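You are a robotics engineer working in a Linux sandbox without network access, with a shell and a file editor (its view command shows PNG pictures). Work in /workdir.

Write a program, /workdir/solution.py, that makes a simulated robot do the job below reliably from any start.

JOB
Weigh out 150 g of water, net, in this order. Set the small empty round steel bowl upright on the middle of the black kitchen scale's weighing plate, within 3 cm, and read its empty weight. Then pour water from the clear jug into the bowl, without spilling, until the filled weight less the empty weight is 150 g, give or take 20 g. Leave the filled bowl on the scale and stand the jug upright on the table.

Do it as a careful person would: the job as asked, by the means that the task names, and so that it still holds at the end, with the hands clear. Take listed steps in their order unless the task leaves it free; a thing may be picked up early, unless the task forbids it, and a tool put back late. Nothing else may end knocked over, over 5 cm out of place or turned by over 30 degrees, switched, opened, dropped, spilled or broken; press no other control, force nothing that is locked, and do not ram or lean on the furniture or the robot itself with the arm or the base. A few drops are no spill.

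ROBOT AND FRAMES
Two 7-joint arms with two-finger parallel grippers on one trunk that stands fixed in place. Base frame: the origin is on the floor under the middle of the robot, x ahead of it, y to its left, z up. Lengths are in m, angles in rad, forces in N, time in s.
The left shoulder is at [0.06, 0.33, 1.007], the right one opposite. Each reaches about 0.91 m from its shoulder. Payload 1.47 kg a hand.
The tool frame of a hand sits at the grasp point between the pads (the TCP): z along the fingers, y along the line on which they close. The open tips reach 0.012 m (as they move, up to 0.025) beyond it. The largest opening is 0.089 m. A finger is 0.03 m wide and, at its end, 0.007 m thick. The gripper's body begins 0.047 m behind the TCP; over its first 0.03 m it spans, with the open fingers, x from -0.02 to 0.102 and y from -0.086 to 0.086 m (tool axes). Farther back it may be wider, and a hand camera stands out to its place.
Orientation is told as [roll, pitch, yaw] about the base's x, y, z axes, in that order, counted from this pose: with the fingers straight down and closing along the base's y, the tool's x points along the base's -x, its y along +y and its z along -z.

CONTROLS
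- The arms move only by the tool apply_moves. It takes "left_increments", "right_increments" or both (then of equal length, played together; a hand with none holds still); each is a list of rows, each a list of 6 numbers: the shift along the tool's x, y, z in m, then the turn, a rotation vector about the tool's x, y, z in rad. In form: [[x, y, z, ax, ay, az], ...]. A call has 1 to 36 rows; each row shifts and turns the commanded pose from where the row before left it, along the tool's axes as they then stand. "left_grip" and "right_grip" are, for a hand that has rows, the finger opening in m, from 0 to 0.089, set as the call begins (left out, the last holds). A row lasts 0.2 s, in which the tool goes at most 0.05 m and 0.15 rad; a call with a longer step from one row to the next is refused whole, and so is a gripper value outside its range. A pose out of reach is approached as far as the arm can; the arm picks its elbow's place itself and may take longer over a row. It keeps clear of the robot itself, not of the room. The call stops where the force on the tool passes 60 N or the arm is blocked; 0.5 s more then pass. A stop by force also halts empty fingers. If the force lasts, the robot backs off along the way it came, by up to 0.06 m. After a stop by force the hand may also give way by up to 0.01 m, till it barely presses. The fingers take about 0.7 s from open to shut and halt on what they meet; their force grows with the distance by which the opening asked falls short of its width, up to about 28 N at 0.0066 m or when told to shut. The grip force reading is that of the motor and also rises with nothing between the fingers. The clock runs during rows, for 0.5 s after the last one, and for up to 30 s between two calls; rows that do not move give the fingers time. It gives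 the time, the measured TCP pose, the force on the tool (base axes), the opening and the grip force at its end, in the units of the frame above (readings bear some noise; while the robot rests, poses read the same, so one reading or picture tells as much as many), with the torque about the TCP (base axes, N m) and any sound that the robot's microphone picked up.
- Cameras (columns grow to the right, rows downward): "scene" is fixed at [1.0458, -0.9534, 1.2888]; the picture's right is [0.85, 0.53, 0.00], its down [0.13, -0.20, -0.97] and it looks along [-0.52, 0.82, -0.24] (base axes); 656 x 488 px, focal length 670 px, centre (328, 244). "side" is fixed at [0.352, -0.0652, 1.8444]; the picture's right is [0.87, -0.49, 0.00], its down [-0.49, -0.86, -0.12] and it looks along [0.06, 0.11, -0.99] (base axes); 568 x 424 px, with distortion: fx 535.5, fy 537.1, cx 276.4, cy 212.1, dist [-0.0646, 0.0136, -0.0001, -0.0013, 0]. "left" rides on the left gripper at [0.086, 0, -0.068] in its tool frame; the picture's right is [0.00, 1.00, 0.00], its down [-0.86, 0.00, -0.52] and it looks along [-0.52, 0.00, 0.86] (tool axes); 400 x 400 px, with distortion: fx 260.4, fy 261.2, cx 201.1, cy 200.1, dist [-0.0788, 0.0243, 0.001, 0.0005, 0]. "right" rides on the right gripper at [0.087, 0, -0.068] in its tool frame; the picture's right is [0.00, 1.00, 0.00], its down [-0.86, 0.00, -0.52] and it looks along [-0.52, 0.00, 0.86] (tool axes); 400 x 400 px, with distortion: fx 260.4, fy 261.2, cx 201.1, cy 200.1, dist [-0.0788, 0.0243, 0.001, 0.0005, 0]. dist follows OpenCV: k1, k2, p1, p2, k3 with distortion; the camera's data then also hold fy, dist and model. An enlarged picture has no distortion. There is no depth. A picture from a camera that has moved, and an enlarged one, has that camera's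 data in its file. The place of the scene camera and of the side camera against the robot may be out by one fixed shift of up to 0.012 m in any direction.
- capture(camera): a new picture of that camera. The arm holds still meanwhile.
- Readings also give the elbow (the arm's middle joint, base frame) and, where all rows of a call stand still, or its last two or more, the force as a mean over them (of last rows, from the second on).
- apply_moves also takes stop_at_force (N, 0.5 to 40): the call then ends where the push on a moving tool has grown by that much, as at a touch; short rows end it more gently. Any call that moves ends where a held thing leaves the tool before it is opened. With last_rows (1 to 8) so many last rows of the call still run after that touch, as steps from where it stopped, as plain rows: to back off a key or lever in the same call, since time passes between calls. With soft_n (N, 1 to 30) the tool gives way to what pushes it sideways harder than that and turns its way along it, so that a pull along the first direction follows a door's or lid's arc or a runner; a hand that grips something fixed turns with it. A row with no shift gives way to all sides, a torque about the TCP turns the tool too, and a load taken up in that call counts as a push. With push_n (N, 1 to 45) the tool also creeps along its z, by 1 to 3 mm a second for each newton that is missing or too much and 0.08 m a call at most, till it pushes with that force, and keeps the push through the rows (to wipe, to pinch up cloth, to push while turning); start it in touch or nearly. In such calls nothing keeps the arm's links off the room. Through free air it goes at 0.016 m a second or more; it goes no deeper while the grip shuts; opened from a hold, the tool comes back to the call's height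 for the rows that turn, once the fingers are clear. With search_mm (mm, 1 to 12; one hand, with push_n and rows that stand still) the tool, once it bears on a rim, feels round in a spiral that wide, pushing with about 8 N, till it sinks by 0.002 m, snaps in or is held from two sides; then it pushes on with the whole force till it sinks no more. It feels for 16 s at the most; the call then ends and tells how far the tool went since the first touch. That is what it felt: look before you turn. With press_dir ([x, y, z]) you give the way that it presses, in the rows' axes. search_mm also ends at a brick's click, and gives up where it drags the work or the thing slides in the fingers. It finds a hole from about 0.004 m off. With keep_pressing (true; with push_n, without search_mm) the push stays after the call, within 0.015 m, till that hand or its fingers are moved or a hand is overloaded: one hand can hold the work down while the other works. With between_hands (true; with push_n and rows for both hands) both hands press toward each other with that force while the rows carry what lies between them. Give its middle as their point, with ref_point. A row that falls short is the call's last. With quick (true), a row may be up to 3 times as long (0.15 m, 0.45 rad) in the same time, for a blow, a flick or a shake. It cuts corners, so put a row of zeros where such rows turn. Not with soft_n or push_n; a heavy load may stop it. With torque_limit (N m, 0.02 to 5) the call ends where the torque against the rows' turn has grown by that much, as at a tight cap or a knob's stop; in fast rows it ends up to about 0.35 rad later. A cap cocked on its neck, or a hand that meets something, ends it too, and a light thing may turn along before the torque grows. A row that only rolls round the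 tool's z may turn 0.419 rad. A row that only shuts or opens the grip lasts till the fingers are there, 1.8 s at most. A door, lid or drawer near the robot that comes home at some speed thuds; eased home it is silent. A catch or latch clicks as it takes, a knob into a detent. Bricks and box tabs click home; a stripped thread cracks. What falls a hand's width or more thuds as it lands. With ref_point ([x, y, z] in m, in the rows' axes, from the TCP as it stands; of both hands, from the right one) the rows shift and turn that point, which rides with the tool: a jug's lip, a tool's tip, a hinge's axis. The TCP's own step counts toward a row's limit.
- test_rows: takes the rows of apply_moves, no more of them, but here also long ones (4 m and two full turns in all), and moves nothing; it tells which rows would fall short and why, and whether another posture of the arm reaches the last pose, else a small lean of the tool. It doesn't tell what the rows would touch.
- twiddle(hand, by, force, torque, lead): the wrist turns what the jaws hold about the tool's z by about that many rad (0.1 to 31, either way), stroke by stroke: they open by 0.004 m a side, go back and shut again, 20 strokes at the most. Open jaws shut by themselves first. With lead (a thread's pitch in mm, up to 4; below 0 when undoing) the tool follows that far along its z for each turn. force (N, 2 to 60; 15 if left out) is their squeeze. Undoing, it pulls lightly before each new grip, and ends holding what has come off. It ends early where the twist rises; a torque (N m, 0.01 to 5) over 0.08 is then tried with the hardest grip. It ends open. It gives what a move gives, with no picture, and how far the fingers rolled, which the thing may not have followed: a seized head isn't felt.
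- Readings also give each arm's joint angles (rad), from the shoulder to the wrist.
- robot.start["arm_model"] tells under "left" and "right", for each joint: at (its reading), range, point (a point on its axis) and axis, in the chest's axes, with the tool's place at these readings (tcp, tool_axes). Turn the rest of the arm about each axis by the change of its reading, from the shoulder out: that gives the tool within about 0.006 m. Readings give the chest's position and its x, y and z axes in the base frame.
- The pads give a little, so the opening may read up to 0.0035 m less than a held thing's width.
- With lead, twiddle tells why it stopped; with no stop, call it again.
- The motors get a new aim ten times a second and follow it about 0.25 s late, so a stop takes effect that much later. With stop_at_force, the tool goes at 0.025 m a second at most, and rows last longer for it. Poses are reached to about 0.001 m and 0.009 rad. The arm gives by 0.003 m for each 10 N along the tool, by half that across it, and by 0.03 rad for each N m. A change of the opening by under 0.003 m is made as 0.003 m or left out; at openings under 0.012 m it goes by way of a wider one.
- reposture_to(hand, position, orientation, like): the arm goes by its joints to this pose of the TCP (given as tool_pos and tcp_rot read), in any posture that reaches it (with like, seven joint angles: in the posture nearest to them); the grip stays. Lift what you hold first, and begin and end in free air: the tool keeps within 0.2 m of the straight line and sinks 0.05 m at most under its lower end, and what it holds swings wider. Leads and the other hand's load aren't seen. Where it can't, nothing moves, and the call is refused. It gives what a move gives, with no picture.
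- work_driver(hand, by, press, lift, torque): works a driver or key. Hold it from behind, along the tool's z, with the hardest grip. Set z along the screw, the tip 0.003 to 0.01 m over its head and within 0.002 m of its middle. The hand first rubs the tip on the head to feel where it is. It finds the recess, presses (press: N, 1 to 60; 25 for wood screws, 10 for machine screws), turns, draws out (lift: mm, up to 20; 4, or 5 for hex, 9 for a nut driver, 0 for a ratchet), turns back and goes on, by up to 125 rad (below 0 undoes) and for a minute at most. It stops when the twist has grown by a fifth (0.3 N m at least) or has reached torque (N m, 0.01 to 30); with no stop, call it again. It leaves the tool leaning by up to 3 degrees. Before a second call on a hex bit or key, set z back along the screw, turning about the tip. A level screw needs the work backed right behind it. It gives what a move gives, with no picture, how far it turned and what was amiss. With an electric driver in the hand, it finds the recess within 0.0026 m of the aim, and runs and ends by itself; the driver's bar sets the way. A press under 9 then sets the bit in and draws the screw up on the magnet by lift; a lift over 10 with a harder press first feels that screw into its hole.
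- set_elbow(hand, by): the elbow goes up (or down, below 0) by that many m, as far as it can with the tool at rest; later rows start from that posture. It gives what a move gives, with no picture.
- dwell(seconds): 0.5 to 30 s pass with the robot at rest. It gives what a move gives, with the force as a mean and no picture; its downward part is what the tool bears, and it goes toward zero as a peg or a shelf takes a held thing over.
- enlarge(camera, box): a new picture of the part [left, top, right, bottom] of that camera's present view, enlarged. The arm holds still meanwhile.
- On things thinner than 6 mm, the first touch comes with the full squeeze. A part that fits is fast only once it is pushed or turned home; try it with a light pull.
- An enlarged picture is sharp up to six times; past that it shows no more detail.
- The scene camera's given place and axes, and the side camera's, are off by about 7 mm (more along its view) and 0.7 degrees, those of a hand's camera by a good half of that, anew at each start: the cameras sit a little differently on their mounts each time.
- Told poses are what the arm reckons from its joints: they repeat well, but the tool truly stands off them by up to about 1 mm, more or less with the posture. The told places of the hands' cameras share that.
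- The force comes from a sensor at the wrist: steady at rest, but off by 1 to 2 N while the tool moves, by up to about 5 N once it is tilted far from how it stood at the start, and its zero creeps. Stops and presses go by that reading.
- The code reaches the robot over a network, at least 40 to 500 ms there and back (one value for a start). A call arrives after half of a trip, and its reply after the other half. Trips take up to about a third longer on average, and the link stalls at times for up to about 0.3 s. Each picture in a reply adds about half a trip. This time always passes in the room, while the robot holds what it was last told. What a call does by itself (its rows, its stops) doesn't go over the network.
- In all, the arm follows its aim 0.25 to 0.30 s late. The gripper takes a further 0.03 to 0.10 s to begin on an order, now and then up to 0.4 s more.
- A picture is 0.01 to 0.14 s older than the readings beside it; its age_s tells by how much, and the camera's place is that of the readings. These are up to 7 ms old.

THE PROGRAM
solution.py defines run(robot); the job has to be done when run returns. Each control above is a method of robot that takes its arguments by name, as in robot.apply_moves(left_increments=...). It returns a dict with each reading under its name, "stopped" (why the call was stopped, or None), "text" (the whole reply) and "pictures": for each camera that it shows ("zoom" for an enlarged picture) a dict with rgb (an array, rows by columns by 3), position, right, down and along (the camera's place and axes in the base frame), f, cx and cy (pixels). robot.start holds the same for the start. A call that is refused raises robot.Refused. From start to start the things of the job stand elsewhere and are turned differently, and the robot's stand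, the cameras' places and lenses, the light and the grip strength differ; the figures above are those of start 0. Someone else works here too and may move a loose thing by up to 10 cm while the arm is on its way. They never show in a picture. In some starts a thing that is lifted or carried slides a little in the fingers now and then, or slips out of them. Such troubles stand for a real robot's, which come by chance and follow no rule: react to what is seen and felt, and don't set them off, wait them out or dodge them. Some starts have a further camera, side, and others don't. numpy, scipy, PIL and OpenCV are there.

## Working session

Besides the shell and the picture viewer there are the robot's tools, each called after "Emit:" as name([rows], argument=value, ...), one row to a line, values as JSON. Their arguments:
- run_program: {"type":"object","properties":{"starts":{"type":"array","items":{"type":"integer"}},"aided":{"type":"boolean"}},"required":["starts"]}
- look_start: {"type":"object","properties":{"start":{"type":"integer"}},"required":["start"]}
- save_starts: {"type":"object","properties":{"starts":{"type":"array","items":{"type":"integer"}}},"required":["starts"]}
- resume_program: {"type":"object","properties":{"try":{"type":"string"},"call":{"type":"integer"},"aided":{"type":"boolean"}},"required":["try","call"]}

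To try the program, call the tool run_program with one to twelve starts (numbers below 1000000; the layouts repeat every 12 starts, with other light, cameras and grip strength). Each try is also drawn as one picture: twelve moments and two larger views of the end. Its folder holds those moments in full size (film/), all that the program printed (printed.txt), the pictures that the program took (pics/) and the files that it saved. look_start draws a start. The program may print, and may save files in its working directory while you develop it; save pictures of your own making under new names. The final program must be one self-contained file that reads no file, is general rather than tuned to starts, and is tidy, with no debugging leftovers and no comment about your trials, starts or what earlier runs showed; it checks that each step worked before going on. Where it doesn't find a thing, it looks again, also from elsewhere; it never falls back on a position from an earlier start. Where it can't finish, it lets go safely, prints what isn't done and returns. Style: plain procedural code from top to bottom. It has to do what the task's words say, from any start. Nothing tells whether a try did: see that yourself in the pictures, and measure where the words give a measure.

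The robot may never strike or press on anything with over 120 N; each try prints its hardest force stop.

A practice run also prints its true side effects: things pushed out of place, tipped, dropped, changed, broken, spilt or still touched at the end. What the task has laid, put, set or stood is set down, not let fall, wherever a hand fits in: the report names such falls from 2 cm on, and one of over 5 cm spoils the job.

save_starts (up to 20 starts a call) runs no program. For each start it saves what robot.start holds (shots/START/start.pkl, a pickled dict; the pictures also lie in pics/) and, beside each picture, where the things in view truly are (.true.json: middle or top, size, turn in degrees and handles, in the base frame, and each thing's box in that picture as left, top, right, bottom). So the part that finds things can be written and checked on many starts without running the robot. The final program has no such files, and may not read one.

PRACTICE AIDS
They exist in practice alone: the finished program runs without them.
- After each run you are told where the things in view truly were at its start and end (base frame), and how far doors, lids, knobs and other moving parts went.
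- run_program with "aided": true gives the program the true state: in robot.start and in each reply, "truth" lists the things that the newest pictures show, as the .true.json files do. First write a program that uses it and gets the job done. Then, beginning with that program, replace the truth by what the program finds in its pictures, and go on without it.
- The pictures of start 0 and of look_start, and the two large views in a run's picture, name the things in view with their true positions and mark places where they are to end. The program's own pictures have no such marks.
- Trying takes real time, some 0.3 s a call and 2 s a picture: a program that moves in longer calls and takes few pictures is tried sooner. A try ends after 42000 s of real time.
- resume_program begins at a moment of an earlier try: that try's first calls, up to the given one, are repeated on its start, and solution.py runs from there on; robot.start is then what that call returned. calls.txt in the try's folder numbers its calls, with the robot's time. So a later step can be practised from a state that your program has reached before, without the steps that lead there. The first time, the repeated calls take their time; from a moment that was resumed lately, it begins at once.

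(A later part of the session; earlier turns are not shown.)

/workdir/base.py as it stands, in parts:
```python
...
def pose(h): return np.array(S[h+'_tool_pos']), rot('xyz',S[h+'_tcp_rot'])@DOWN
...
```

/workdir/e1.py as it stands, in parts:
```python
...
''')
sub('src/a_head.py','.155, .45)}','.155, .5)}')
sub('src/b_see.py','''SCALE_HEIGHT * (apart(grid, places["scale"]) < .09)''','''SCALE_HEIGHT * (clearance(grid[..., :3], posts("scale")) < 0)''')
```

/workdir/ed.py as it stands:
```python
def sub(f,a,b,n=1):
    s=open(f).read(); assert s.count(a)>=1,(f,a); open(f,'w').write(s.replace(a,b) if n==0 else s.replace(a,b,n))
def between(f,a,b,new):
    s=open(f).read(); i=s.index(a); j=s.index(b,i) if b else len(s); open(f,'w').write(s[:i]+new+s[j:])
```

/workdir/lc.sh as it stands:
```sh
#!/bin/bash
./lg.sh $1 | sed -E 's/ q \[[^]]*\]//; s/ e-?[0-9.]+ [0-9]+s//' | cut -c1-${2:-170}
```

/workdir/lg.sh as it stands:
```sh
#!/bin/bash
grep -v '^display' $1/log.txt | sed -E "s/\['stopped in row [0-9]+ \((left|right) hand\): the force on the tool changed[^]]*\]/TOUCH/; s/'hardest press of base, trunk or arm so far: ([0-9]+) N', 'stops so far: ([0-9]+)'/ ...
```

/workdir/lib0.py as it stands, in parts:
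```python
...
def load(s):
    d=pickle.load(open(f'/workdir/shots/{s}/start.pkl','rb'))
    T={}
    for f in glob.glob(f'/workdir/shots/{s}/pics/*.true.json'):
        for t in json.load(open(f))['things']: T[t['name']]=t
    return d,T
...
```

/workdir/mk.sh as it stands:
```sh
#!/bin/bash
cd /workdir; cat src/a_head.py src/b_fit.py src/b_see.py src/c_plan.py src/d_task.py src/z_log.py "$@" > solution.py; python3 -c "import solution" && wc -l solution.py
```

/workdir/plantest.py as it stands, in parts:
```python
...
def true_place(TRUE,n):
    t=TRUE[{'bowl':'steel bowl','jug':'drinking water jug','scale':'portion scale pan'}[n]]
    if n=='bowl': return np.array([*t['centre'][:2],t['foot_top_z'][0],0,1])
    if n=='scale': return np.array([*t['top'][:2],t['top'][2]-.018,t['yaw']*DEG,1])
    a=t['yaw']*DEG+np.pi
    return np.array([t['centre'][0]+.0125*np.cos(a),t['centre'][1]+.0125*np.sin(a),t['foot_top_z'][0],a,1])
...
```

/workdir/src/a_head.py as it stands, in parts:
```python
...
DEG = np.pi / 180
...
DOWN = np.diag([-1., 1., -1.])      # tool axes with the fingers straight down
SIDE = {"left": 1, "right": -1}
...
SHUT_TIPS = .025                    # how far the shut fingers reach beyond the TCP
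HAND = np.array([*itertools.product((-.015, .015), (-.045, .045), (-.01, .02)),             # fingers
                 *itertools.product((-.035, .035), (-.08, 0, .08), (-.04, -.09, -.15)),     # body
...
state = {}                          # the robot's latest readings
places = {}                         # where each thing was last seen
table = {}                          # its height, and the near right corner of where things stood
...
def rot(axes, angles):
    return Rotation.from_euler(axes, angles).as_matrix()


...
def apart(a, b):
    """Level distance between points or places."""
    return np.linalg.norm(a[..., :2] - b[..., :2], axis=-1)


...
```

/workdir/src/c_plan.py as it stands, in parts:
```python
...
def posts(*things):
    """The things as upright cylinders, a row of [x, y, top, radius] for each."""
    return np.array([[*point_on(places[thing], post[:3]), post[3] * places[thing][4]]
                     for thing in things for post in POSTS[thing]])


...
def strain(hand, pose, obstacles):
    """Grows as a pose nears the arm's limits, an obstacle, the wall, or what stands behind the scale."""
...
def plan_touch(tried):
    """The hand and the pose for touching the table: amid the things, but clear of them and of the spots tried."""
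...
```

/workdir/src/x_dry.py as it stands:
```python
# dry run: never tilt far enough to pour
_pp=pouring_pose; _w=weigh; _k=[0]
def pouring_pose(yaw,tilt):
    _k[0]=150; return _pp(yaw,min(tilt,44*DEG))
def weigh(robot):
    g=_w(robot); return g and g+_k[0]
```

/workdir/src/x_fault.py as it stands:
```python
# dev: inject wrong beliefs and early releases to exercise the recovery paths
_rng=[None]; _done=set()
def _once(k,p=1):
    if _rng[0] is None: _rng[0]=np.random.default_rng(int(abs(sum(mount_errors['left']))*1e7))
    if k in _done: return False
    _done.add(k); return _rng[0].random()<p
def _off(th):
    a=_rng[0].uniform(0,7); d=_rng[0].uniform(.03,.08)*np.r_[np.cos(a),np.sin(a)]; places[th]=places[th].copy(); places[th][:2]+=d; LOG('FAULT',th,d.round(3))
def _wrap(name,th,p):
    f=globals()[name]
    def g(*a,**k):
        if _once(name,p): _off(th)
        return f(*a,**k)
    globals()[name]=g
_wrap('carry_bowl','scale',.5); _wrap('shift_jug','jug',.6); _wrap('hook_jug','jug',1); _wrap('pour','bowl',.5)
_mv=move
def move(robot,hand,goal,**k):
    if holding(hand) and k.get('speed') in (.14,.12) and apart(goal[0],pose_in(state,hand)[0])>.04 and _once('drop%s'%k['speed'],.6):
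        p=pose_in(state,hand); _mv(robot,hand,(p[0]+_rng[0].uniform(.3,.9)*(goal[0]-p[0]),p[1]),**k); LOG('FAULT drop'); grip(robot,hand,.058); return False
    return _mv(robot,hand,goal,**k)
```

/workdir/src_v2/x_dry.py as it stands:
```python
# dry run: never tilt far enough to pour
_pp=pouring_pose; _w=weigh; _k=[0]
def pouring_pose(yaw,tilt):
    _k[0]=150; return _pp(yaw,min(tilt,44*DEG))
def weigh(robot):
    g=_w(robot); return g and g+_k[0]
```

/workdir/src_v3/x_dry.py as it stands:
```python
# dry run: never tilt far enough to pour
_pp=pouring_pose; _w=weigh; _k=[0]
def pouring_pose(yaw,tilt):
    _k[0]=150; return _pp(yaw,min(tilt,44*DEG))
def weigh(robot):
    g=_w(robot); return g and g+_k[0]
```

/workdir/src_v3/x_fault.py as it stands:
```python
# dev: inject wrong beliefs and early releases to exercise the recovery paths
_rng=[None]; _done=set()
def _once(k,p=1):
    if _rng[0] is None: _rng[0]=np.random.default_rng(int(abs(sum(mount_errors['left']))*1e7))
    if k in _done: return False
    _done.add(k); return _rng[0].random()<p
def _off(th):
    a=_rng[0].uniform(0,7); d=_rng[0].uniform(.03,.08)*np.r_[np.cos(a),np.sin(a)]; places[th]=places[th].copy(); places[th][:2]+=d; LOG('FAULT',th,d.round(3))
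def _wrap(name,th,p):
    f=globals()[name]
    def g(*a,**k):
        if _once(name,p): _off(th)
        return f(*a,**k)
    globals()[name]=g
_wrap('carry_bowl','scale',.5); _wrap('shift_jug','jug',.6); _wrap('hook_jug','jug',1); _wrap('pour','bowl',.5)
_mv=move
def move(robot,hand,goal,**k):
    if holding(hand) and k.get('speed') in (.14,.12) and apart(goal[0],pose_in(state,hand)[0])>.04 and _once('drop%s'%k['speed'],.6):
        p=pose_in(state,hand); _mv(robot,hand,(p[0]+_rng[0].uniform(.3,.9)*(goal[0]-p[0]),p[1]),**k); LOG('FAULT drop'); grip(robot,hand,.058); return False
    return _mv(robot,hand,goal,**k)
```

View /workdir/v/m1.png

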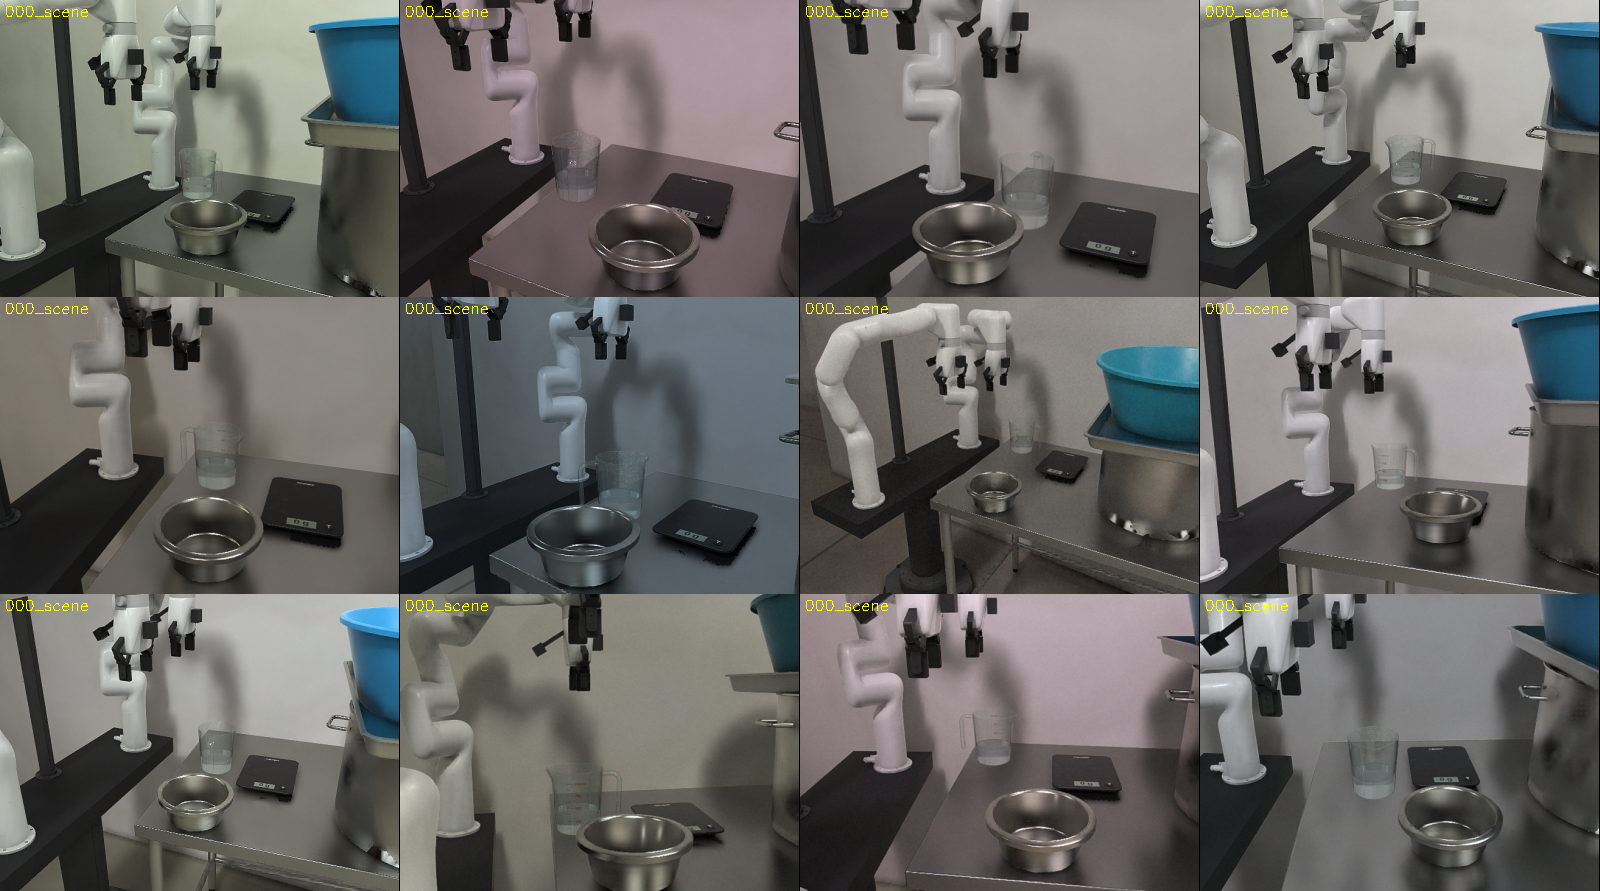

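```bash
cd /workdir && cat > t.py <<'E'
from plantest import *
state.update({'left_joint angles':[0]*6+[-2.5],'right_joint angles':[0]*6+[1.9]})
d,T=load(9)
for n in ('scale','bowl','jug'): places[n]=true_place(T,n)
print(places); table['height']=places['bowl'][2]
ob=posts(*places)
np.set_printoptions(linewidth=200,precision=2,suppress=True)
xs=np.arange(.34,.66,.03); ys=np.arange(-.25,.1,.03)
print(ys)
for x in xs:
    print('%.2f'%x,np.array([min(strain(h,(np.array([x,y,table['height']+SHUT_TIPS]),rot('z',a*DEG)@DOWN),ob) for h in SIDE for a in range(0,360,45)) for y in ys]).clip(0,9))
print(plan_touch([]))
E
python3 t.py; grep -n -A8 'def plan_touch' src/c_plan.py
```

```text
{'scale': array([ 0.59      ,  0.041     ,  0.818     , -0.08726646,  1.        ]), 'bowl': array([ 0.411, -0.21 ,  0.818,  0.   ,  1.   ]), 'jug': array([0.3598713 , 0.04202402, 0.818     , 2.89724656, 1.        ])}
[-0.25 -0.22 -0.19 -0.16 -0.13 -0.1  -0.07 -0.04 -0.01  0.02  0.05  0.08]
0.34 [5.33 5.75 7.27 3.37 2.12 1.22 1.28 1.51 5.03 6.13 5.43 7.35]
0.37 [7.31 9.   9.   6.8  4.12 2.12 1.28 1.81 4.27 6.21 3.51 7.49]
0.40 [9.   9.   9.   9.   3.98 2.12 1.28 1.28 3.1  6.48 6.44 5.45]
0.43 [9.   9.   9.   9.   4.71 2.12 1.28 1.77 1.42 2.07 2.69 1.51]
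0.46 [7.18 9.   9.   4.57 2.91 2.12 1.44 1.64 1.46 1.29 1.15 1.36]
0.49 [4.42 4.07 5.03 2.85 2.12 1.   1.06 1.92 1.92 1.65 1.92 1.31]
0.52 [2.12 2.15 2.15 2.09 1.02 1.67 1.38 1.92 1.92 1.92 1.92 1.92]
0.55 [0.73 0.98 0.92 0.83 1.3  1.6  1.93 1.93 1.94 1.94 1.93 1.93]
0.58 [0.75 0.8  0.79 0.6  1.15 2.   2.   2.   2.   2.   2.   2.  ]
0.61 [0.77 0.73 0.76 0.76 0.77 1.85 2.28 2.18 2.17 2.17 2.2  2.29]
0.64 [1.74 1.73 1.74 1.75 2.03 3.05 2.79 2.65 2.59 2.6  2.69 2.86]
('right', (array([ 0.5 , -0.08,  0.84]), array([[ 0.71,  0.71,  0.  ],
       [ 0.71, -0.71,  0.  ],
       [ 0.  ,  0.  , -1.  ]])))
60:def plan_touch(tried):
61-    """The hand and the pose for touching the table: amid the things, but clear of them and of the spots tried."""
62-    feet, obstacles = np.array(list(places.values()))[:, :2], np.vstack([posts(*places), *tried])
63-    poses = [(np.array([x, y, table["height"] + SHUT_TIPS]), rot("z", yaw * DEG) @ DOWN)
64-             for x, y in itertools.product(*np.linspace(feet.min(0) - .04, feet.max(0) + .04, 15).T)
65-             for yaw in range(0, 360, 45)]
66-    options = list(itertools.product(SIDE, poses))
67-    costs = [strain(hand, pose, obstacles) + .6 * apart(pose[0], feet.mean(0))
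68-             + .02 * abs(wrist_turn(hand, pose) - state[hand + "_joint angles"][6]) for hand, pose in options]
```

```bash
cd /workdir && python3 - <<'E'
from ed import *
sub('src/a_head.py','(-.045, .045), (-.01, .02)),             # fingers','(-.045, 0, .045), (-.01, .02)),          # fingers')
sub('src/c_plan.py','for yaw in range(0, 360, 45)]','for yaw in range(0, 360, 20)]')
sub('src/c_plan.py','+ .6 * apart(pose[0], feet.mean(0))','+ apart(pose[0], feet.mean(0))')
E
python3 mc2.py
```

```text
0 ('none', 'r', [0.34, -0.04], 0.104, 0.064, 0.019) | min tip ('scale', 'r', [0.52, 0.05], 0.067, 0.033, -0.102) | min hand 0.033 | n outside 19 0.7s
1 ('none', 'r', [0.39, -0.16], 0.118, 0.066, 0.014) | min tip ('jug', 'r', [0.52, 0.06], 0.058, 0.042, -0.093) | min hand 0.036 | n outside 8 0.6s
2 ('none', 'r', [0.59, -0.06], 0.062, 0.028, -0.031) | min tip ('bowl', 'r', [0.58, -0.02], 0.033, 0.009, -0.054) | min hand 0.007 | n outside 10 0.6s
3 ('none', 'r', [0.43, -0.08], 0.079, 0.044, 0.04) | min tip ('jug', 'r', [0.6, -0.12], 0.036, 0.017, -0.098) | min hand 0.017 | n outside 15 0.6s
4 ('none', 'r', [0.48, 0.11], 0.058, 0.019, -0.07) | min tip ('jug', 'r', [0.51, 0.12], 0.032, 0.017, -0.029) | min hand 0.01 | n outside 11 0.7s
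5 ('none', 'r', [0.52, 0.08], 0.043, 0.016, 0.04) | min tip ('scale', 'r', [0.56, -0.07], 0.028, -0.003, -0.049) | min hand -0.003 | n outside 15 0.6s
6 ('none', 'l', [0.48, 0.06], 0.104, 0.061, -0.071) | min tip ('jug', 'l', [0.54, 0.08], 0.051, 0.036, -0.103) | min hand 0.036 | n outside 0 0.6s
7 ('none', 'l', [0.43, -0.0], 0.112, 0.07, -0.029) | min tip ('scale', 'l', [0.47, 0.03], 0.063, 0.047, -0.073) | min hand 0.042 | n outside 7 0.6s
8 ('none', 'r', [0.6, -0.0], 0.04, 0.011, -0.05) | min tip ('scale', 'r', [0.54, 0.06], 0.028, 0.004, -0.06) | min hand 0.001 | n outside 14 0.5s
9 ('none', 'r', [0.56, -0.16], 0.06, 0.019, -0.026) | min tip ('scale', 'r', [0.48, -0.01], 0.032, 0.011, -0.055) | min hand 0.011 | n outside 16 0.6s
10 ('none', 'l', [0.46, 0.03], 0.098, 0.054, -0.056) | min tip ('jug', 'l', [0.51, 0.01], 0.055, 0.04, -0.067) | min hand 0.04 | n outside 6 0.6s
11 ('none', 'l', [0.44, -0.07], 0.111, 0.063, 0.04) | min tip ('bowl', 'l', [0.45, 0.29], 0.047, 0.013, 0.022) | min hand 0.013 | n outside 28 0.7s
```

```bash
cd /workdir && ./mk.sh src/x_dry.py src/x_fault.py
```

```text
920 solution.py
```

Emit:
run_program(starts=[63,66,68,76,77,79,81,82,83,84,85,86], aided=true)

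```text
start 63: the program ran to its end; ended at 619 s after 498 calls; force stops 0; side effects: none; picture: runs/020_start63/film.png
truly, at the start (base frame, m): steel bowl middle [0.581, -0.273, 0.857], turned -166.0 degrees; portion scale pan top [0.701, 0.043, 0.834], turned -6.0 degrees; drinking water jug middle [0.476, 0.057, 0.889], turned 34.0 degrees
truly, at the end (base frame, m): steel bowl middle [0.626, -0.145, 0.865], turned -174.0 degrees; portion scale pan top [0.701, 0.043, 0.834], turned -6.0 degrees; drinking water jug middle [0.476, 0.057, 0.889], turned 34.0 degrees
truly, parts that move: portion scale tare button slides from 0 (shut) to 2 (open) mm: -0 at the start, -0 to -0 on the way, -0 at the end
Stopped: the bowl would not go onto the middle of the plate.  Not done: set the bowl on the scale; read its empty weight; pour the water; check the bowl and the jug.
real 1778 s, elbow 0.38 {'reposture_to': 245, 'capture': 258, 'enlarge': 434, 'apply_moves': 482} []

start 66: the program ran to its end; ended at 381 s after 262 calls; force stops 0; side effects: none; picture: runs/020_start66/film.png
truly, at the start (base frame, m): steel bowl middle [0.561, -0.165, 0.856], turned -122.0 degrees; portion scale pan top [0.641, 0.247, 0.834], turned 5.0 degrees; drinking water jug middle [0.422, 0.285, 0.888], turned 3.0 degrees
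truly, at the end (base frame, m): steel bowl middle [0.644, 0.253, 0.874], turned -95.0 degrees; portion scale pan top [0.641, 0.247, 0.834], turned 5.0 degrees; drinking water jug middle [0.452, -0.067, 0.888], turned -174.0 degrees
truly, parts that move: portion scale tare button slides from 0 (shut) to 2 (open) mm: -0 at the start, -0 to -0 on the way, -0 at the end
The empty bowl weighs 212 g.
Done: the filled bowl weighs 362 g, 150 g net, and the jug stands on the table.
real 909 s, elbow 0.39 {'reposture_to': 95, 'capture': 28, 'enlarge': 128, 'apply_moves': 467, 'dwell': 21} []

start 68: the program ran to its end; ended at 608 s after 365 calls; force stops 0; side effects: none; picture: runs/020_start68/film.png
truly, at the start (base frame, m): steel bowl middle [0.522, -0.128, 0.853], turned -17.0 degrees; portion scale pan top [0.648, 0.18, 0.83], turned 5.0 degrees; drinking water jug middle [0.478, 0.139, 0.885], turned -82.0 degrees; portion scale middle [0.649, 0.162, 0.821], turned 5.0 degrees
truly, at the end (base frame, m): steel bowl middle [0.655, 0.193, 0.871], turned 11.0 degrees; portion scale pan top [0.648, 0.18, 0.83], turned 5.0 degrees; drinking water jug middle [0.467, -0.063, 0.885], turned -179.0 degrees
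truly, parts that move: portion scale tare button slides from 0 (shut) to 2 (open) mm: -0 at the start, -0 to -0 on the way, -0 at the end
The empty bowl weighs 212 g.
Done: the filled bowl weighs 362 g, 150 g net, and the jug stands on the table.
real 1367 s, elbow 0.43 {'reposture_to': 153, 'capture': 69, 'enlarge': 367, 'apply_moves': 551, 'dwell': 21} []

start 76: the program ran to its end; ended at 352 s after 216 calls; force stops 0; side effects: none; picture: runs/020_start76/film.png
truly, at the start (base frame, m): steel bowl middle [0.463, -0.089, 0.858], turned -96.0 degrees; portion scale pan top [0.634, 0.154, 0.836], turned -2.0 degrees; drinking water jug middle [0.395, 0.211, 0.89], turned 170.0 degrees
truly, at the end (base frame, m): steel bowl middle [0.629, 0.152, 0.876], turned -95.0 degrees; portion scale pan top [0.634, 0.154, 0.836], turned -2.0 degrees; drinking water jug middle [0.434, -0.058, 0.89], turned -175.0 degrees
truly, parts that move: portion scale tare button slides from 0 (shut) to 2 (open) mm: -0 at the start, -0 to -0 on the way, -0 at the end
The empty bowl weighs 212 g.
Done: the filled bowl weighs 362 g, 150 g net, and the jug stands on the table.
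real 871 s, elbow 0.41 {'reposture_to': 93, 'capture': 26, 'enlarge': 141, 'apply_moves': 432, 'dwell': 13} []

start 77: the program ran to its end; ended at 423 s after 318 calls; force stops 0; side effects: none; picture: runs/020_start77/film.png
truly, at the start (base frame, m): steel bowl middle [0.541, -0.253, 0.859], turned 85.0 degrees; portion scale pan top [0.679, 0.041, 0.837], turned -3.0 degrees; drinking water jug middle [0.469, -0.031, 0.891], turned -134.0 degrees; portion scale middle [0.678, 0.023, 0.828], turned -3.0 degrees
truly, at the end (base frame, m): steel bowl middle [0.681, 0.035, 0.877], turned 114.0 degrees; portion scale pan top [0.679, 0.041, 0.837], turned -3.0 degrees; drinking water jug middle [0.485, -0.129, 0.891], turned -174.0 degrees
truly, parts that move: portion scale tare button slides from 0 (shut) to 2 (open) mm: -0 at the start, -0 to -0 on the way, -0 at the end
The empty bowl weighs 212 g.
Done: the filled bowl weighs 362 g, 150 g net, and the jug stands on the table.
real 1027 s, elbow 0.39 {'reposture_to': 117, 'capture': 91, 'enlarge': 197, 'apply_moves': 388, 'dwell': 20} []

start 79: the program ran to its end; ended at 541 s after 302 calls; force stops 0; side effects: none; picture: runs/020_start79/film.png
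truly, at the start (base frame, m): steel bowl middle [0.624, -0.151, 0.861], turned -1.0 degrees; portion scale pan top [0.64, 0.084, 0.839], turned -4.0 degrees; drinking water jug middle [0.41, 0.205, 0.893], turned -9.0 degrees; portion scale middle [0.639, 0.066, 0.83], turned -4.0 degrees
truly, at the end (base frame, m): steel bowl middle [0.641, 0.081, 0.879], turned -6.0 degrees; portion scale pan top [0.64, 0.084, 0.839], turned -4.0 degrees; drinking water jug middle [0.451, -0.075, 0.893], turned -176.0 degrees
truly, parts that move: portion scale tare button slides from 0 (shut) to 2 (open) mm: -0 at the start, -0 to -0 on the way, -0 at the end
The empty bowl weighs 222 g.
Done: the filled bowl weighs 372 g, 150 g net, and the jug stands on the table.
real 1080 s, elbow 0.40 {'reposture_to': 101, 'capture': 68, 'enlarge': 231, 'apply_moves': 460, 'dwell': 24} []

start 81: the program ran to its end; ended at 270 s after 192 calls; force stops 0; side effects: clean jug tipped; spilled 40 ml or g; clean jug is still touched; clean jug was dropped, not set down; something was spilt; picture: runs/020_start81/film.png
truly, at the start (base frame, m): steel bowl middle [0.411, -0.21, 0.859], turned 111.0 degrees; portion scale pan top [0.59, 0.041, 0.836], turned -5.0 degrees; drinking water jug middle [0.372, 0.039, 0.891], turned -14.0 degrees; portion scale middle [0.588, 0.024, 0.827], turned -5.0 degrees; portion scale tare button middle [0.635, -0.067, 0.837], slid to -0.0 (shut 0.0, open 0.002)
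truly, at the end (base frame, m): steel bowl middle [0.588, 0.039, 0.877], turned 138.0 degrees; portion scale pan top [0.59, 0.041, 0.836], turned -5.0 degrees; drinking water jug middle [0.222, -0.063, 0.787], turned -19.0 degrees
truly, parts that move: portion scale tare button slides from 0 (shut) to 2 (open) mm: -0 at the start, -0 to -0 on the way, -0 at the end
The empty bowl weighs 212 g.
Stopped: the jug is nowhere to be seen standing upright.  Not done: pour the water; check the bowl and the jug.
real 1429 s, elbow 0.40 {'reposture_to': 333, 'capture': 121, 'enlarge': 267, 'apply_moves': 546, 'dwell': 2} []

start 82: the program ran to its end; ended at 321 s after 221 calls; force stops 0; side effects: none; picture: runs/020_start82/film.png
truly, at the start (base frame, m): steel bowl middle [0.526, -0.224, 0.854], turned -162.0 degrees; portion scale pan top [0.663, 0.13, 0.831], turned -4.0 degrees; drinking water jug middle [0.396, 0.218, 0.886], turned 170.0 degrees
truly, at the end (base frame, m): steel bowl middle [0.658, 0.128, 0.872], turned -159.0 degrees; portion scale pan top [0.663, 0.13, 0.831], turned -4.0 degrees; drinking water jug middle [0.463, -0.068, 0.886], turned -175.0 degrees
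truly, parts that move: portion scale tare button slides from 0 (shut) to 2 (open) mm: -0 at the start, -0 to -0 on the way, -0 at the end
The empty bowl weighs 212 g.
Done: the filled bowl weighs 362 g, 150 g net, and the jug stands on the table.
real 819 s, elbow 0.40 {'reposture_to': 86, 'capture': 39, 'enlarge': 109, 'apply_moves': 404, 'dwell': 12} []

start 83: the program ran to its end; ended at 533 s after 329 calls; force stops 0; side effects: none; picture: runs/020_start83/film.png
truly, at the start (base frame, m): steel bowl middle [0.649, -0.062, 0.863], turned -119.0 degrees; portion scale pan top [0.643, 0.272, 0.84], turned 6.0 degrees; drinking water jug middle [0.476, 0.151, 0.895], turned 101.0 degrees; portion scale middle [0.645, 0.254, 0.831], turned 6.0 degrees
truly, at the end (base frame, m): steel bowl middle [0.643, 0.269, 0.881], turned -56.0 degrees; portion scale pan top [0.643, 0.272, 0.84], turned 6.0 degrees; drinking water jug middle [0.465, -0.045, 0.895], turned 170.0 degrees
truly, parts that move: portion scale tare button slides from 0 (shut) to 2 (open) mm: -0 at the start, -0 to -0 on the way, -0 at the end
The empty bowl weighs 212 g.
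Done: the filled bowl weighs 362 g, 150 g net, and the jug stands on the table.
real 1088 s, elbow 0.43 {'reposture_to': 113, 'capture': 57, 'enlarge': 234, 'apply_moves': 462, 'dwell': 22} []

start 84: the program ran to its end; ended at 339 s after 230 calls; force stops 0; side effects: none; picture: runs/020_start84/film.png
truly, at the start (base frame, m): steel bowl middle [0.562, -0.163, 0.864], turned -88.0 degrees; portion scale pan top [0.582, 0.127, 0.842], turned 5.0 degrees; drinking water jug middle [0.375, 0.116, 0.896], turned -13.0 degrees
truly, at the end (base frame, m): steel bowl middle [0.598, 0.14, 0.882], turned -55.0 degrees; portion scale pan top [0.582, 0.127, 0.842], turned 5.0 degrees; drinking water jug middle [0.386, -0.065, 0.896], turned -177.0 degrees; portion scale middle [0.583, 0.109, 0.833], turned 5.0 degrees
truly, parts that move: portion scale tare button slides from 0 (shut) to 2 (open) mm: -0 at the start, -0 to -0 on the way, -0 at the end
The empty bowl weighs 212 g.
Done: the filled bowl weighs 362 g, 150 g net, and the jug stands on the table.
real 998 s, elbow 0.43 {'reposture_to': 95, 'capture': 43, 'enlarge': 192, 'apply_moves': 371, 'dwell': 122} []

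start 85: the program ran to its end; ended at 357 s after 278 calls; force stops 0; side effects: none; picture: runs/020_start85/film.png
truly, at the start (base frame, m): steel bowl middle [0.637, -0.142, 0.853], turned -90.0 degrees; portion scale pan top [0.681, 0.15, 0.83], turned -3.0 degrees; drinking water jug middle [0.407, 0.041, 0.885], turned -69.0 degrees
truly, at the end (base frame, m): steel bowl middle [0.67, 0.148, 0.871], turned -85.0 degrees; portion scale pan top [0.681, 0.15, 0.83], turned -3.0 degrees; drinking water jug middle [0.478, -0.066, 0.885], turned 177.0 degrees
truly, parts that move: portion scale tare button slides from 0 (shut) to 2 (open) mm: -0 at the start, -0 to -0 on the way, -0 at the end
The empty bowl weighs 212 g.
Done: the filled bowl weighs 362 g, 150 g net, and the jug stands on the table.
real 992 s, elbow 0.39 {'reposture_to': 103, 'capture': 35, 'enlarge': 151, 'apply_moves': 518, 'dwell': 21} []

start 86: the program ran to its end; ended at 235 s after 162 calls; force stops 0; side effects: none; picture: runs/020_start86/film.png
truly, at the start (base frame, m): steel bowl middle [0.429, -0.095, 0.863], turned -164.0 degrees; portion scale pan top [0.629, 0.156, 0.841], turned 5.0 degrees; drinking water jug middle [0.445, 0.123, 0.895], turned 99.0 degrees; portion scale middle [0.63, 0.138, 0.832], turned 5.0 degrees
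truly, at the end (base frame, m): steel bowl middle [0.635, 0.149, 0.881], turned -135.0 degrees; portion scale pan top [0.629, 0.156, 0.841], turned 5.0 degrees; drinking water jug middle [0.436, -0.071, 0.895], turned -172.0 degrees
truly, parts that move: portion scale tare button slides from 0 (shut) to 2 (open) mm: -0 at the start, -0 to -0 on the way, -0 at the end
The empty bowl weighs 212 g.
Done: the filled bowl weighs 362 g, 150 g net, and the jug stands on the table.
real 540 s, elbow 0.38 {'reposture_to': 60, 'capture': 18, 'enlarge': 65, 'apply_moves': 259, 'dwell': 11} []
```

```bash
cd /workdir && ./lc.sh runs/020_start81 220 | grep -v '^sighting' | sed -n 20,110p
```

```text
R 65.7 [.335,-.299,1.05] F [.1,-.3,.1] gap .089 
r 67.7 [.335,-.299,.948] F [.0,.0,.2] gap .089 
look 7 bowl [.412,-.207] r .59 [0,3] y0 s1.00 | s .46 [0,2] y0 s1.03
look 8 jug [.358,.043] l .51 [-2,0] y0 s1.01 | r .20 [-2,26] y-0 s1.03 | s .18 [-3,11] y0 s1.04
r 73.7 [.335,-.299,.948] F [-.1,.2,.2] gap .0576 
r 75.0 [.34,-.293,.928] F [.0,.1,.3] gap .0576 
r 79.0 [.358,-.271,.865] F [.0,.2,.2] gap .0576 
r 80.3 [.358,-.271,.864] F [.0,.2,.2] gap .0112 <bowl [.407,-.209,.861] foot .817 yaw 113.0 tilt 2>
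r 82.3 [.357,-.271,.903] F [.0,.0,-2.2] gap .0112 <bowl [.406,-.21,.899] foot .855 yaw 113.0 tilt 2>
r 85.0 [.542,-.146,.903] F [-.2,-.1,-2.0] gap .0112 <bowl [.591,-.085,.9] foot .856 yaw 113.0 tilt 2>
FAULT drop
r 86.4 [.541,-.147,.904] F [.0,.0,-.7] gap .0582 ['heard: click'] <bowl [.582,-.097,.879] foot .834 yaw 113.0 tilt 3>
r 88.8 [.528,-.162,.949] F [-.2,.0,-.7] gap .0582 <bowl [.573,-.099,.883] foot .829 yaw 116.0 tilt 6>
r 90.8 [.528,-.163,1.05] F [-.3,.4,.1] gap .0582 <bowl [.56,-.164,.859] foot .818 yaw 137.0 tilt 0>
R 92.7 [.359,-.38,1.21] F [-.1,.2,.0] gap .0582 
r 93.8 [.36,-.38,1.21] F [-.1,.3,.1] gap .089 
look 9 bowl [.411,-.207] r .08 [-181,-14] y0 s0.99 | s .06 [-131,-77] y0 s0.96
look 10 bowl [.56,-.165] l .55 [0,0] y0 s1.02 | r .58 [3,3] y0 s1.01 | s .51 [6,5] y0 s1.04
look 11 jug [.358,.043] l .50 [-2,0] y0 s1.01 | r .51 [1,6] y2 s1.00 | s .42 [-6,6] y2 s1.03
look 12 scale [.59,.043] l .52 [0,2] y-1 s0.99 | r .33 [2,6] y-1 s1.00 | s .35 [5,-12] y4 s0.98
bowl off .20534970172853936
plan right [[230.0,-90.0],[230.0,-90.0]] .11 [[.563,-.161],[.618,-.001],[.59,.043]]
R 109.1 [.486,-.252,1.05] F [.0,.0,.0] gap .089 
r 111.1 [.485,-.253,.947] F [.1,.1,.2] gap .089 <bowl [.513,-.207,.859] foot .818 yaw 137.0 tilt 0>
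enlarge <bowl [.507,-.213,.859] foot .818 yaw 137.0 tilt 0>
look 13 bowl [.563,-.161] l .19 [23,20] y0 s0.91 | r .12 [49,80] y0 s1.04 | s .24 [31,27] y0 s0.94
r 114.6 [.486,-.253,1.05] F [.1,.1,-.1] gap .089 
R 116.8 [.359,-.38,1.21] F [.1,.0,-.1] gap .089 
look 14 bowl [.563,-.161] l .19 [22,24] y0 s0.91 | r .18 [24,22] y0 s0.91 | s .32 [25,28] y0 s0.96
look 15 bowl [.505,-.21] r .61 [1,2] y0 s1.00 | s .50 [4,0] y0 s1.03
look 16 jug [.358,.043] l .50 [-2,0] y0 s1.01 | r .51 [0,5] y2 s1.00 | s .42 [-5,4] y0 s1.03
look 17 scale [.59,.043] l .57 [0,2] y-0 s0.99 | r .62 [2,6] y-0 s1.00 | s .20 [7,4] y-0 s1.03
bowl off .26643244922493986
plan right [[230.0,-90.0],[230.0,-90.0]] .11 [[.508,-.211],[.623,-.021],[.59,.043]]
R 132.3 [.431,-.302,1.05] F [.2,.2,.0] gap .089 
r 134.2 [.431,-.303,.947] F [.2,.2,-.2] gap .089 
look 18 bowl [.508,-.211] r .58 [0,2] y0 s1.00 | s .46 [3,-2] y0 s1.04
look 19 jug [.358,.043] l .50 [-2,0] y0 s1.01 | r .31 [-3,5] y-1 s1.02 | s .22 [-6,0] y0 s0.97
r 139.8 [.431,-.303,.947] F [.3,.1,-.1] gap .0579 
r 141.2 [.435,-.296,.928] F [-.1,.3,.1] gap .0579 
r 145.2 [.454,-.274,.865] F [.2,.3,-.2] gap .0579 
r 146.5 [.453,-.274,.864] F [-.1,.0,-.1] gap .0112 <bowl [.504,-.214,.86] foot .817 yaw 138.0 tilt 1>
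r 148.5 [.454,-.275,.904] F [.0,.3,-2.5] gap .0112 <bowl [.504,-.214,.9] foot .857 yaw 138.0 tilt 2>
r 151.3 [.57,-.084,.902] F [.1,.1,-2.1] gap .0112 <bowl [.62,-.024,.899] foot .856 yaw 138.0 tilt 2>
r 153.0 [.536,-.021,.903] F [.2,-.1,-2.2] gap .0112 <bowl [.587,.039,.9] foot .856 yaw 138.0 tilt 2>
look 20 scale [.59,.043] l .21 [3,1] y-2 s0.99 | r .60 [-1,1] y0 s0.99 | s .57 [6,3] y-0 s1.03
r 159.6 [.536,-.021,.881] F [-.1,.1,-2.1] gap .0115 TOUCH <bowl [.587,.039,.879] foot .835 yaw 138.0 tilt 2>
r 160.9 [.537,-.021,.882] F [.3,.1,.0] gap .0579 <bowl [.588,.039,.877] foot .836 yaw 138.0 tilt 0>
r 163.1 [.524,-.037,.927] F [.2,.3,-.1] gap .0579 
r 165.2 [.524,-.037,1.05] F [.1,.1,-.2] gap .0579 
R 167.4 [.36,-.38,1.21] F [.2,.4,.1] gap .0579 
r 168.8 [.36,-.38,1.21] F [.2,.0,-.1] gap .089 
look 21 bowl [.59,.043] l .62 [2,0] y0 s0.99 | r .51 [5,10] y0 s1.00 | s .46 [8,11] y0 s1.03
look 22 jug [.358,.043] l .53 [-2,0] y0 s1.01 | r .47 [0,6] y-2 s1.00 | s .41 [-6,-3] y-1 s1.03
look 23 scale [.59,.043] l .23 [1,1] y-1 s0.99 | r .64 [2,7] y-1 s1.01 | s .58 [6,0] y-1 s1.03
bowl off .003500000000000003
R 178.3 [.505,-.272,1.103] F [.3,.3,-.2] gap .089 
R 182.3 [.36,-.38,1.21] F [.1,.2,.1] gap .089 
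plan jug left 0 .5 [[.36,.04,166.03],[.36,.04,166.03],[.35,-.09,5.0],[.4,-.12,5.0],[.4,-.12,5.0]]
L 186.9 [.44,.022,1.05] F [.0,-.2,.0] gap .089 
l 188.5 [.44,.022,1.014] F [.1,.0,.1] gap .089 
look 24 jug [.358,.043] l .53 [-5,-1] y1 s1.00 | r .44 [0,6] y1 s1.01 | s .35 [-5,0] y-2 s1.03
l 193.1 [.44,.022,1.014] F [.1,.1,.3] gap .0579 
l 194.4 [.436,.022,.998] F [.2,-.1,.4] gap .0579 
l 198.0 [.437,.023,.943] F [.1,.0,.1] gap .0579 
l 199.1 [.437,.023,.944] F [.1,-.3,.4] gap .032 
l 201.3 [.42,.026,.944] F [3.1,-.1,2.1] gap .032 < jug [.365,.04,.891] foot .818 yaw -12.0 tilt 0>
l 202.6 [.419,.026,.944] F [1.1,1.0,2.6] gap .0211 < jug [.363,.039,.891] foot .818 yaw -13.0 tilt 0>
l 204.0 [.42,.026,.957] F [-.2,-.2,-5.0] gap .0211 < jug [.364,.04,.904] foot .831 yaw -13.0 tilt 1>
l 205.3 [.419,.026,.958] F [.0,.1,-4.8] gap .0211 < jug [.362,.04,.905] foot .832 yaw -13.0 tilt 1>
l 207.9 [.296,-.082,.959] F [.1,-.1,-4.8] gap .0211 < jug [.239,-.068,.906] foot .832 yaw -13.0 tilt 1>
FAULT drop
l 209.2 [.295,-.081,.959] F [.1,-.1,.3] gap .0579 < jug [.219,-.063,.789] foot .675 yaw -19.0 tilt 49>
l 210.2 [.295,-.081,.959] F [.1,-.2,.2] gap .0579 
l 213.0 [.307,-.083,1.098] F [-.2,.0,.1] gap .0579 < jug [.22,-.063,.788] foot .674 yaw -19.0 tilt 50>
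l 214.3 [.307,-.083,1.098] F [-.2,.0,.1] gap .089 
L 218.9 [.36,.15,1.2] F [.0,.0,.5] gap .089 
look 25 bowl [.59,.039] l .62 [-1,2] y0 s1.00 | r .52 [5,9] y0 s1.01 | s .46 [8,7] y0 s1.03
look 26 jug [.225,-.065] r .14 [-5,18] y156 s0.96 | s .11 [29,22] y155 s0.94
look 27 jug [.525,-.075] l .10 [324,-29] y-118 s0.94 | r .21 [309,4] y-115 s1.09 | s .18 [330,-40] y-115 s1.01
look 28 jug [.795,-.325] r .13 [577,-247] y-62 s0.99 | s .12 [593,-268] y-61 s1.04
look 29 jug [.76,-.305] r .13 [577,-246] y-53 s0.98 | s .10 [580,-270] y-54 s1.08
R 234.4 [.46,-.2,1.2] F [.0,.4,.2] gap .089 
L 236.2 [.461,.17,1.2] F [.0,.1,.4] gap .089 
look 30 jug [.225,-.065] s .13 [29,7] y141 s0.92
look 31 jug [.315,.415] r .15 [131,491] y83 s0.96 | s .05 [133,454] y81 s0.95
look 32 jug [.53,-.08] l .18 [291,-16] y125 s0.97 | r .26 [328,10] y126 s0.94 | s .16 [331,-42] y126 s1.02
look 33 jug [.535,-.12] r .16 [318,-66] y126 s0.94 | s .17 [330,-43] y126 s1.02
R 248.5 [.42,-.3,1.12] F [.0,.3,.0] gap .089 
L 249.9 [.42,.04,1.15] F [-.1,-.3,.0] gap .089 
look 34 jug [.225,-.065] s .13 [30,5] y142 s0.93
```

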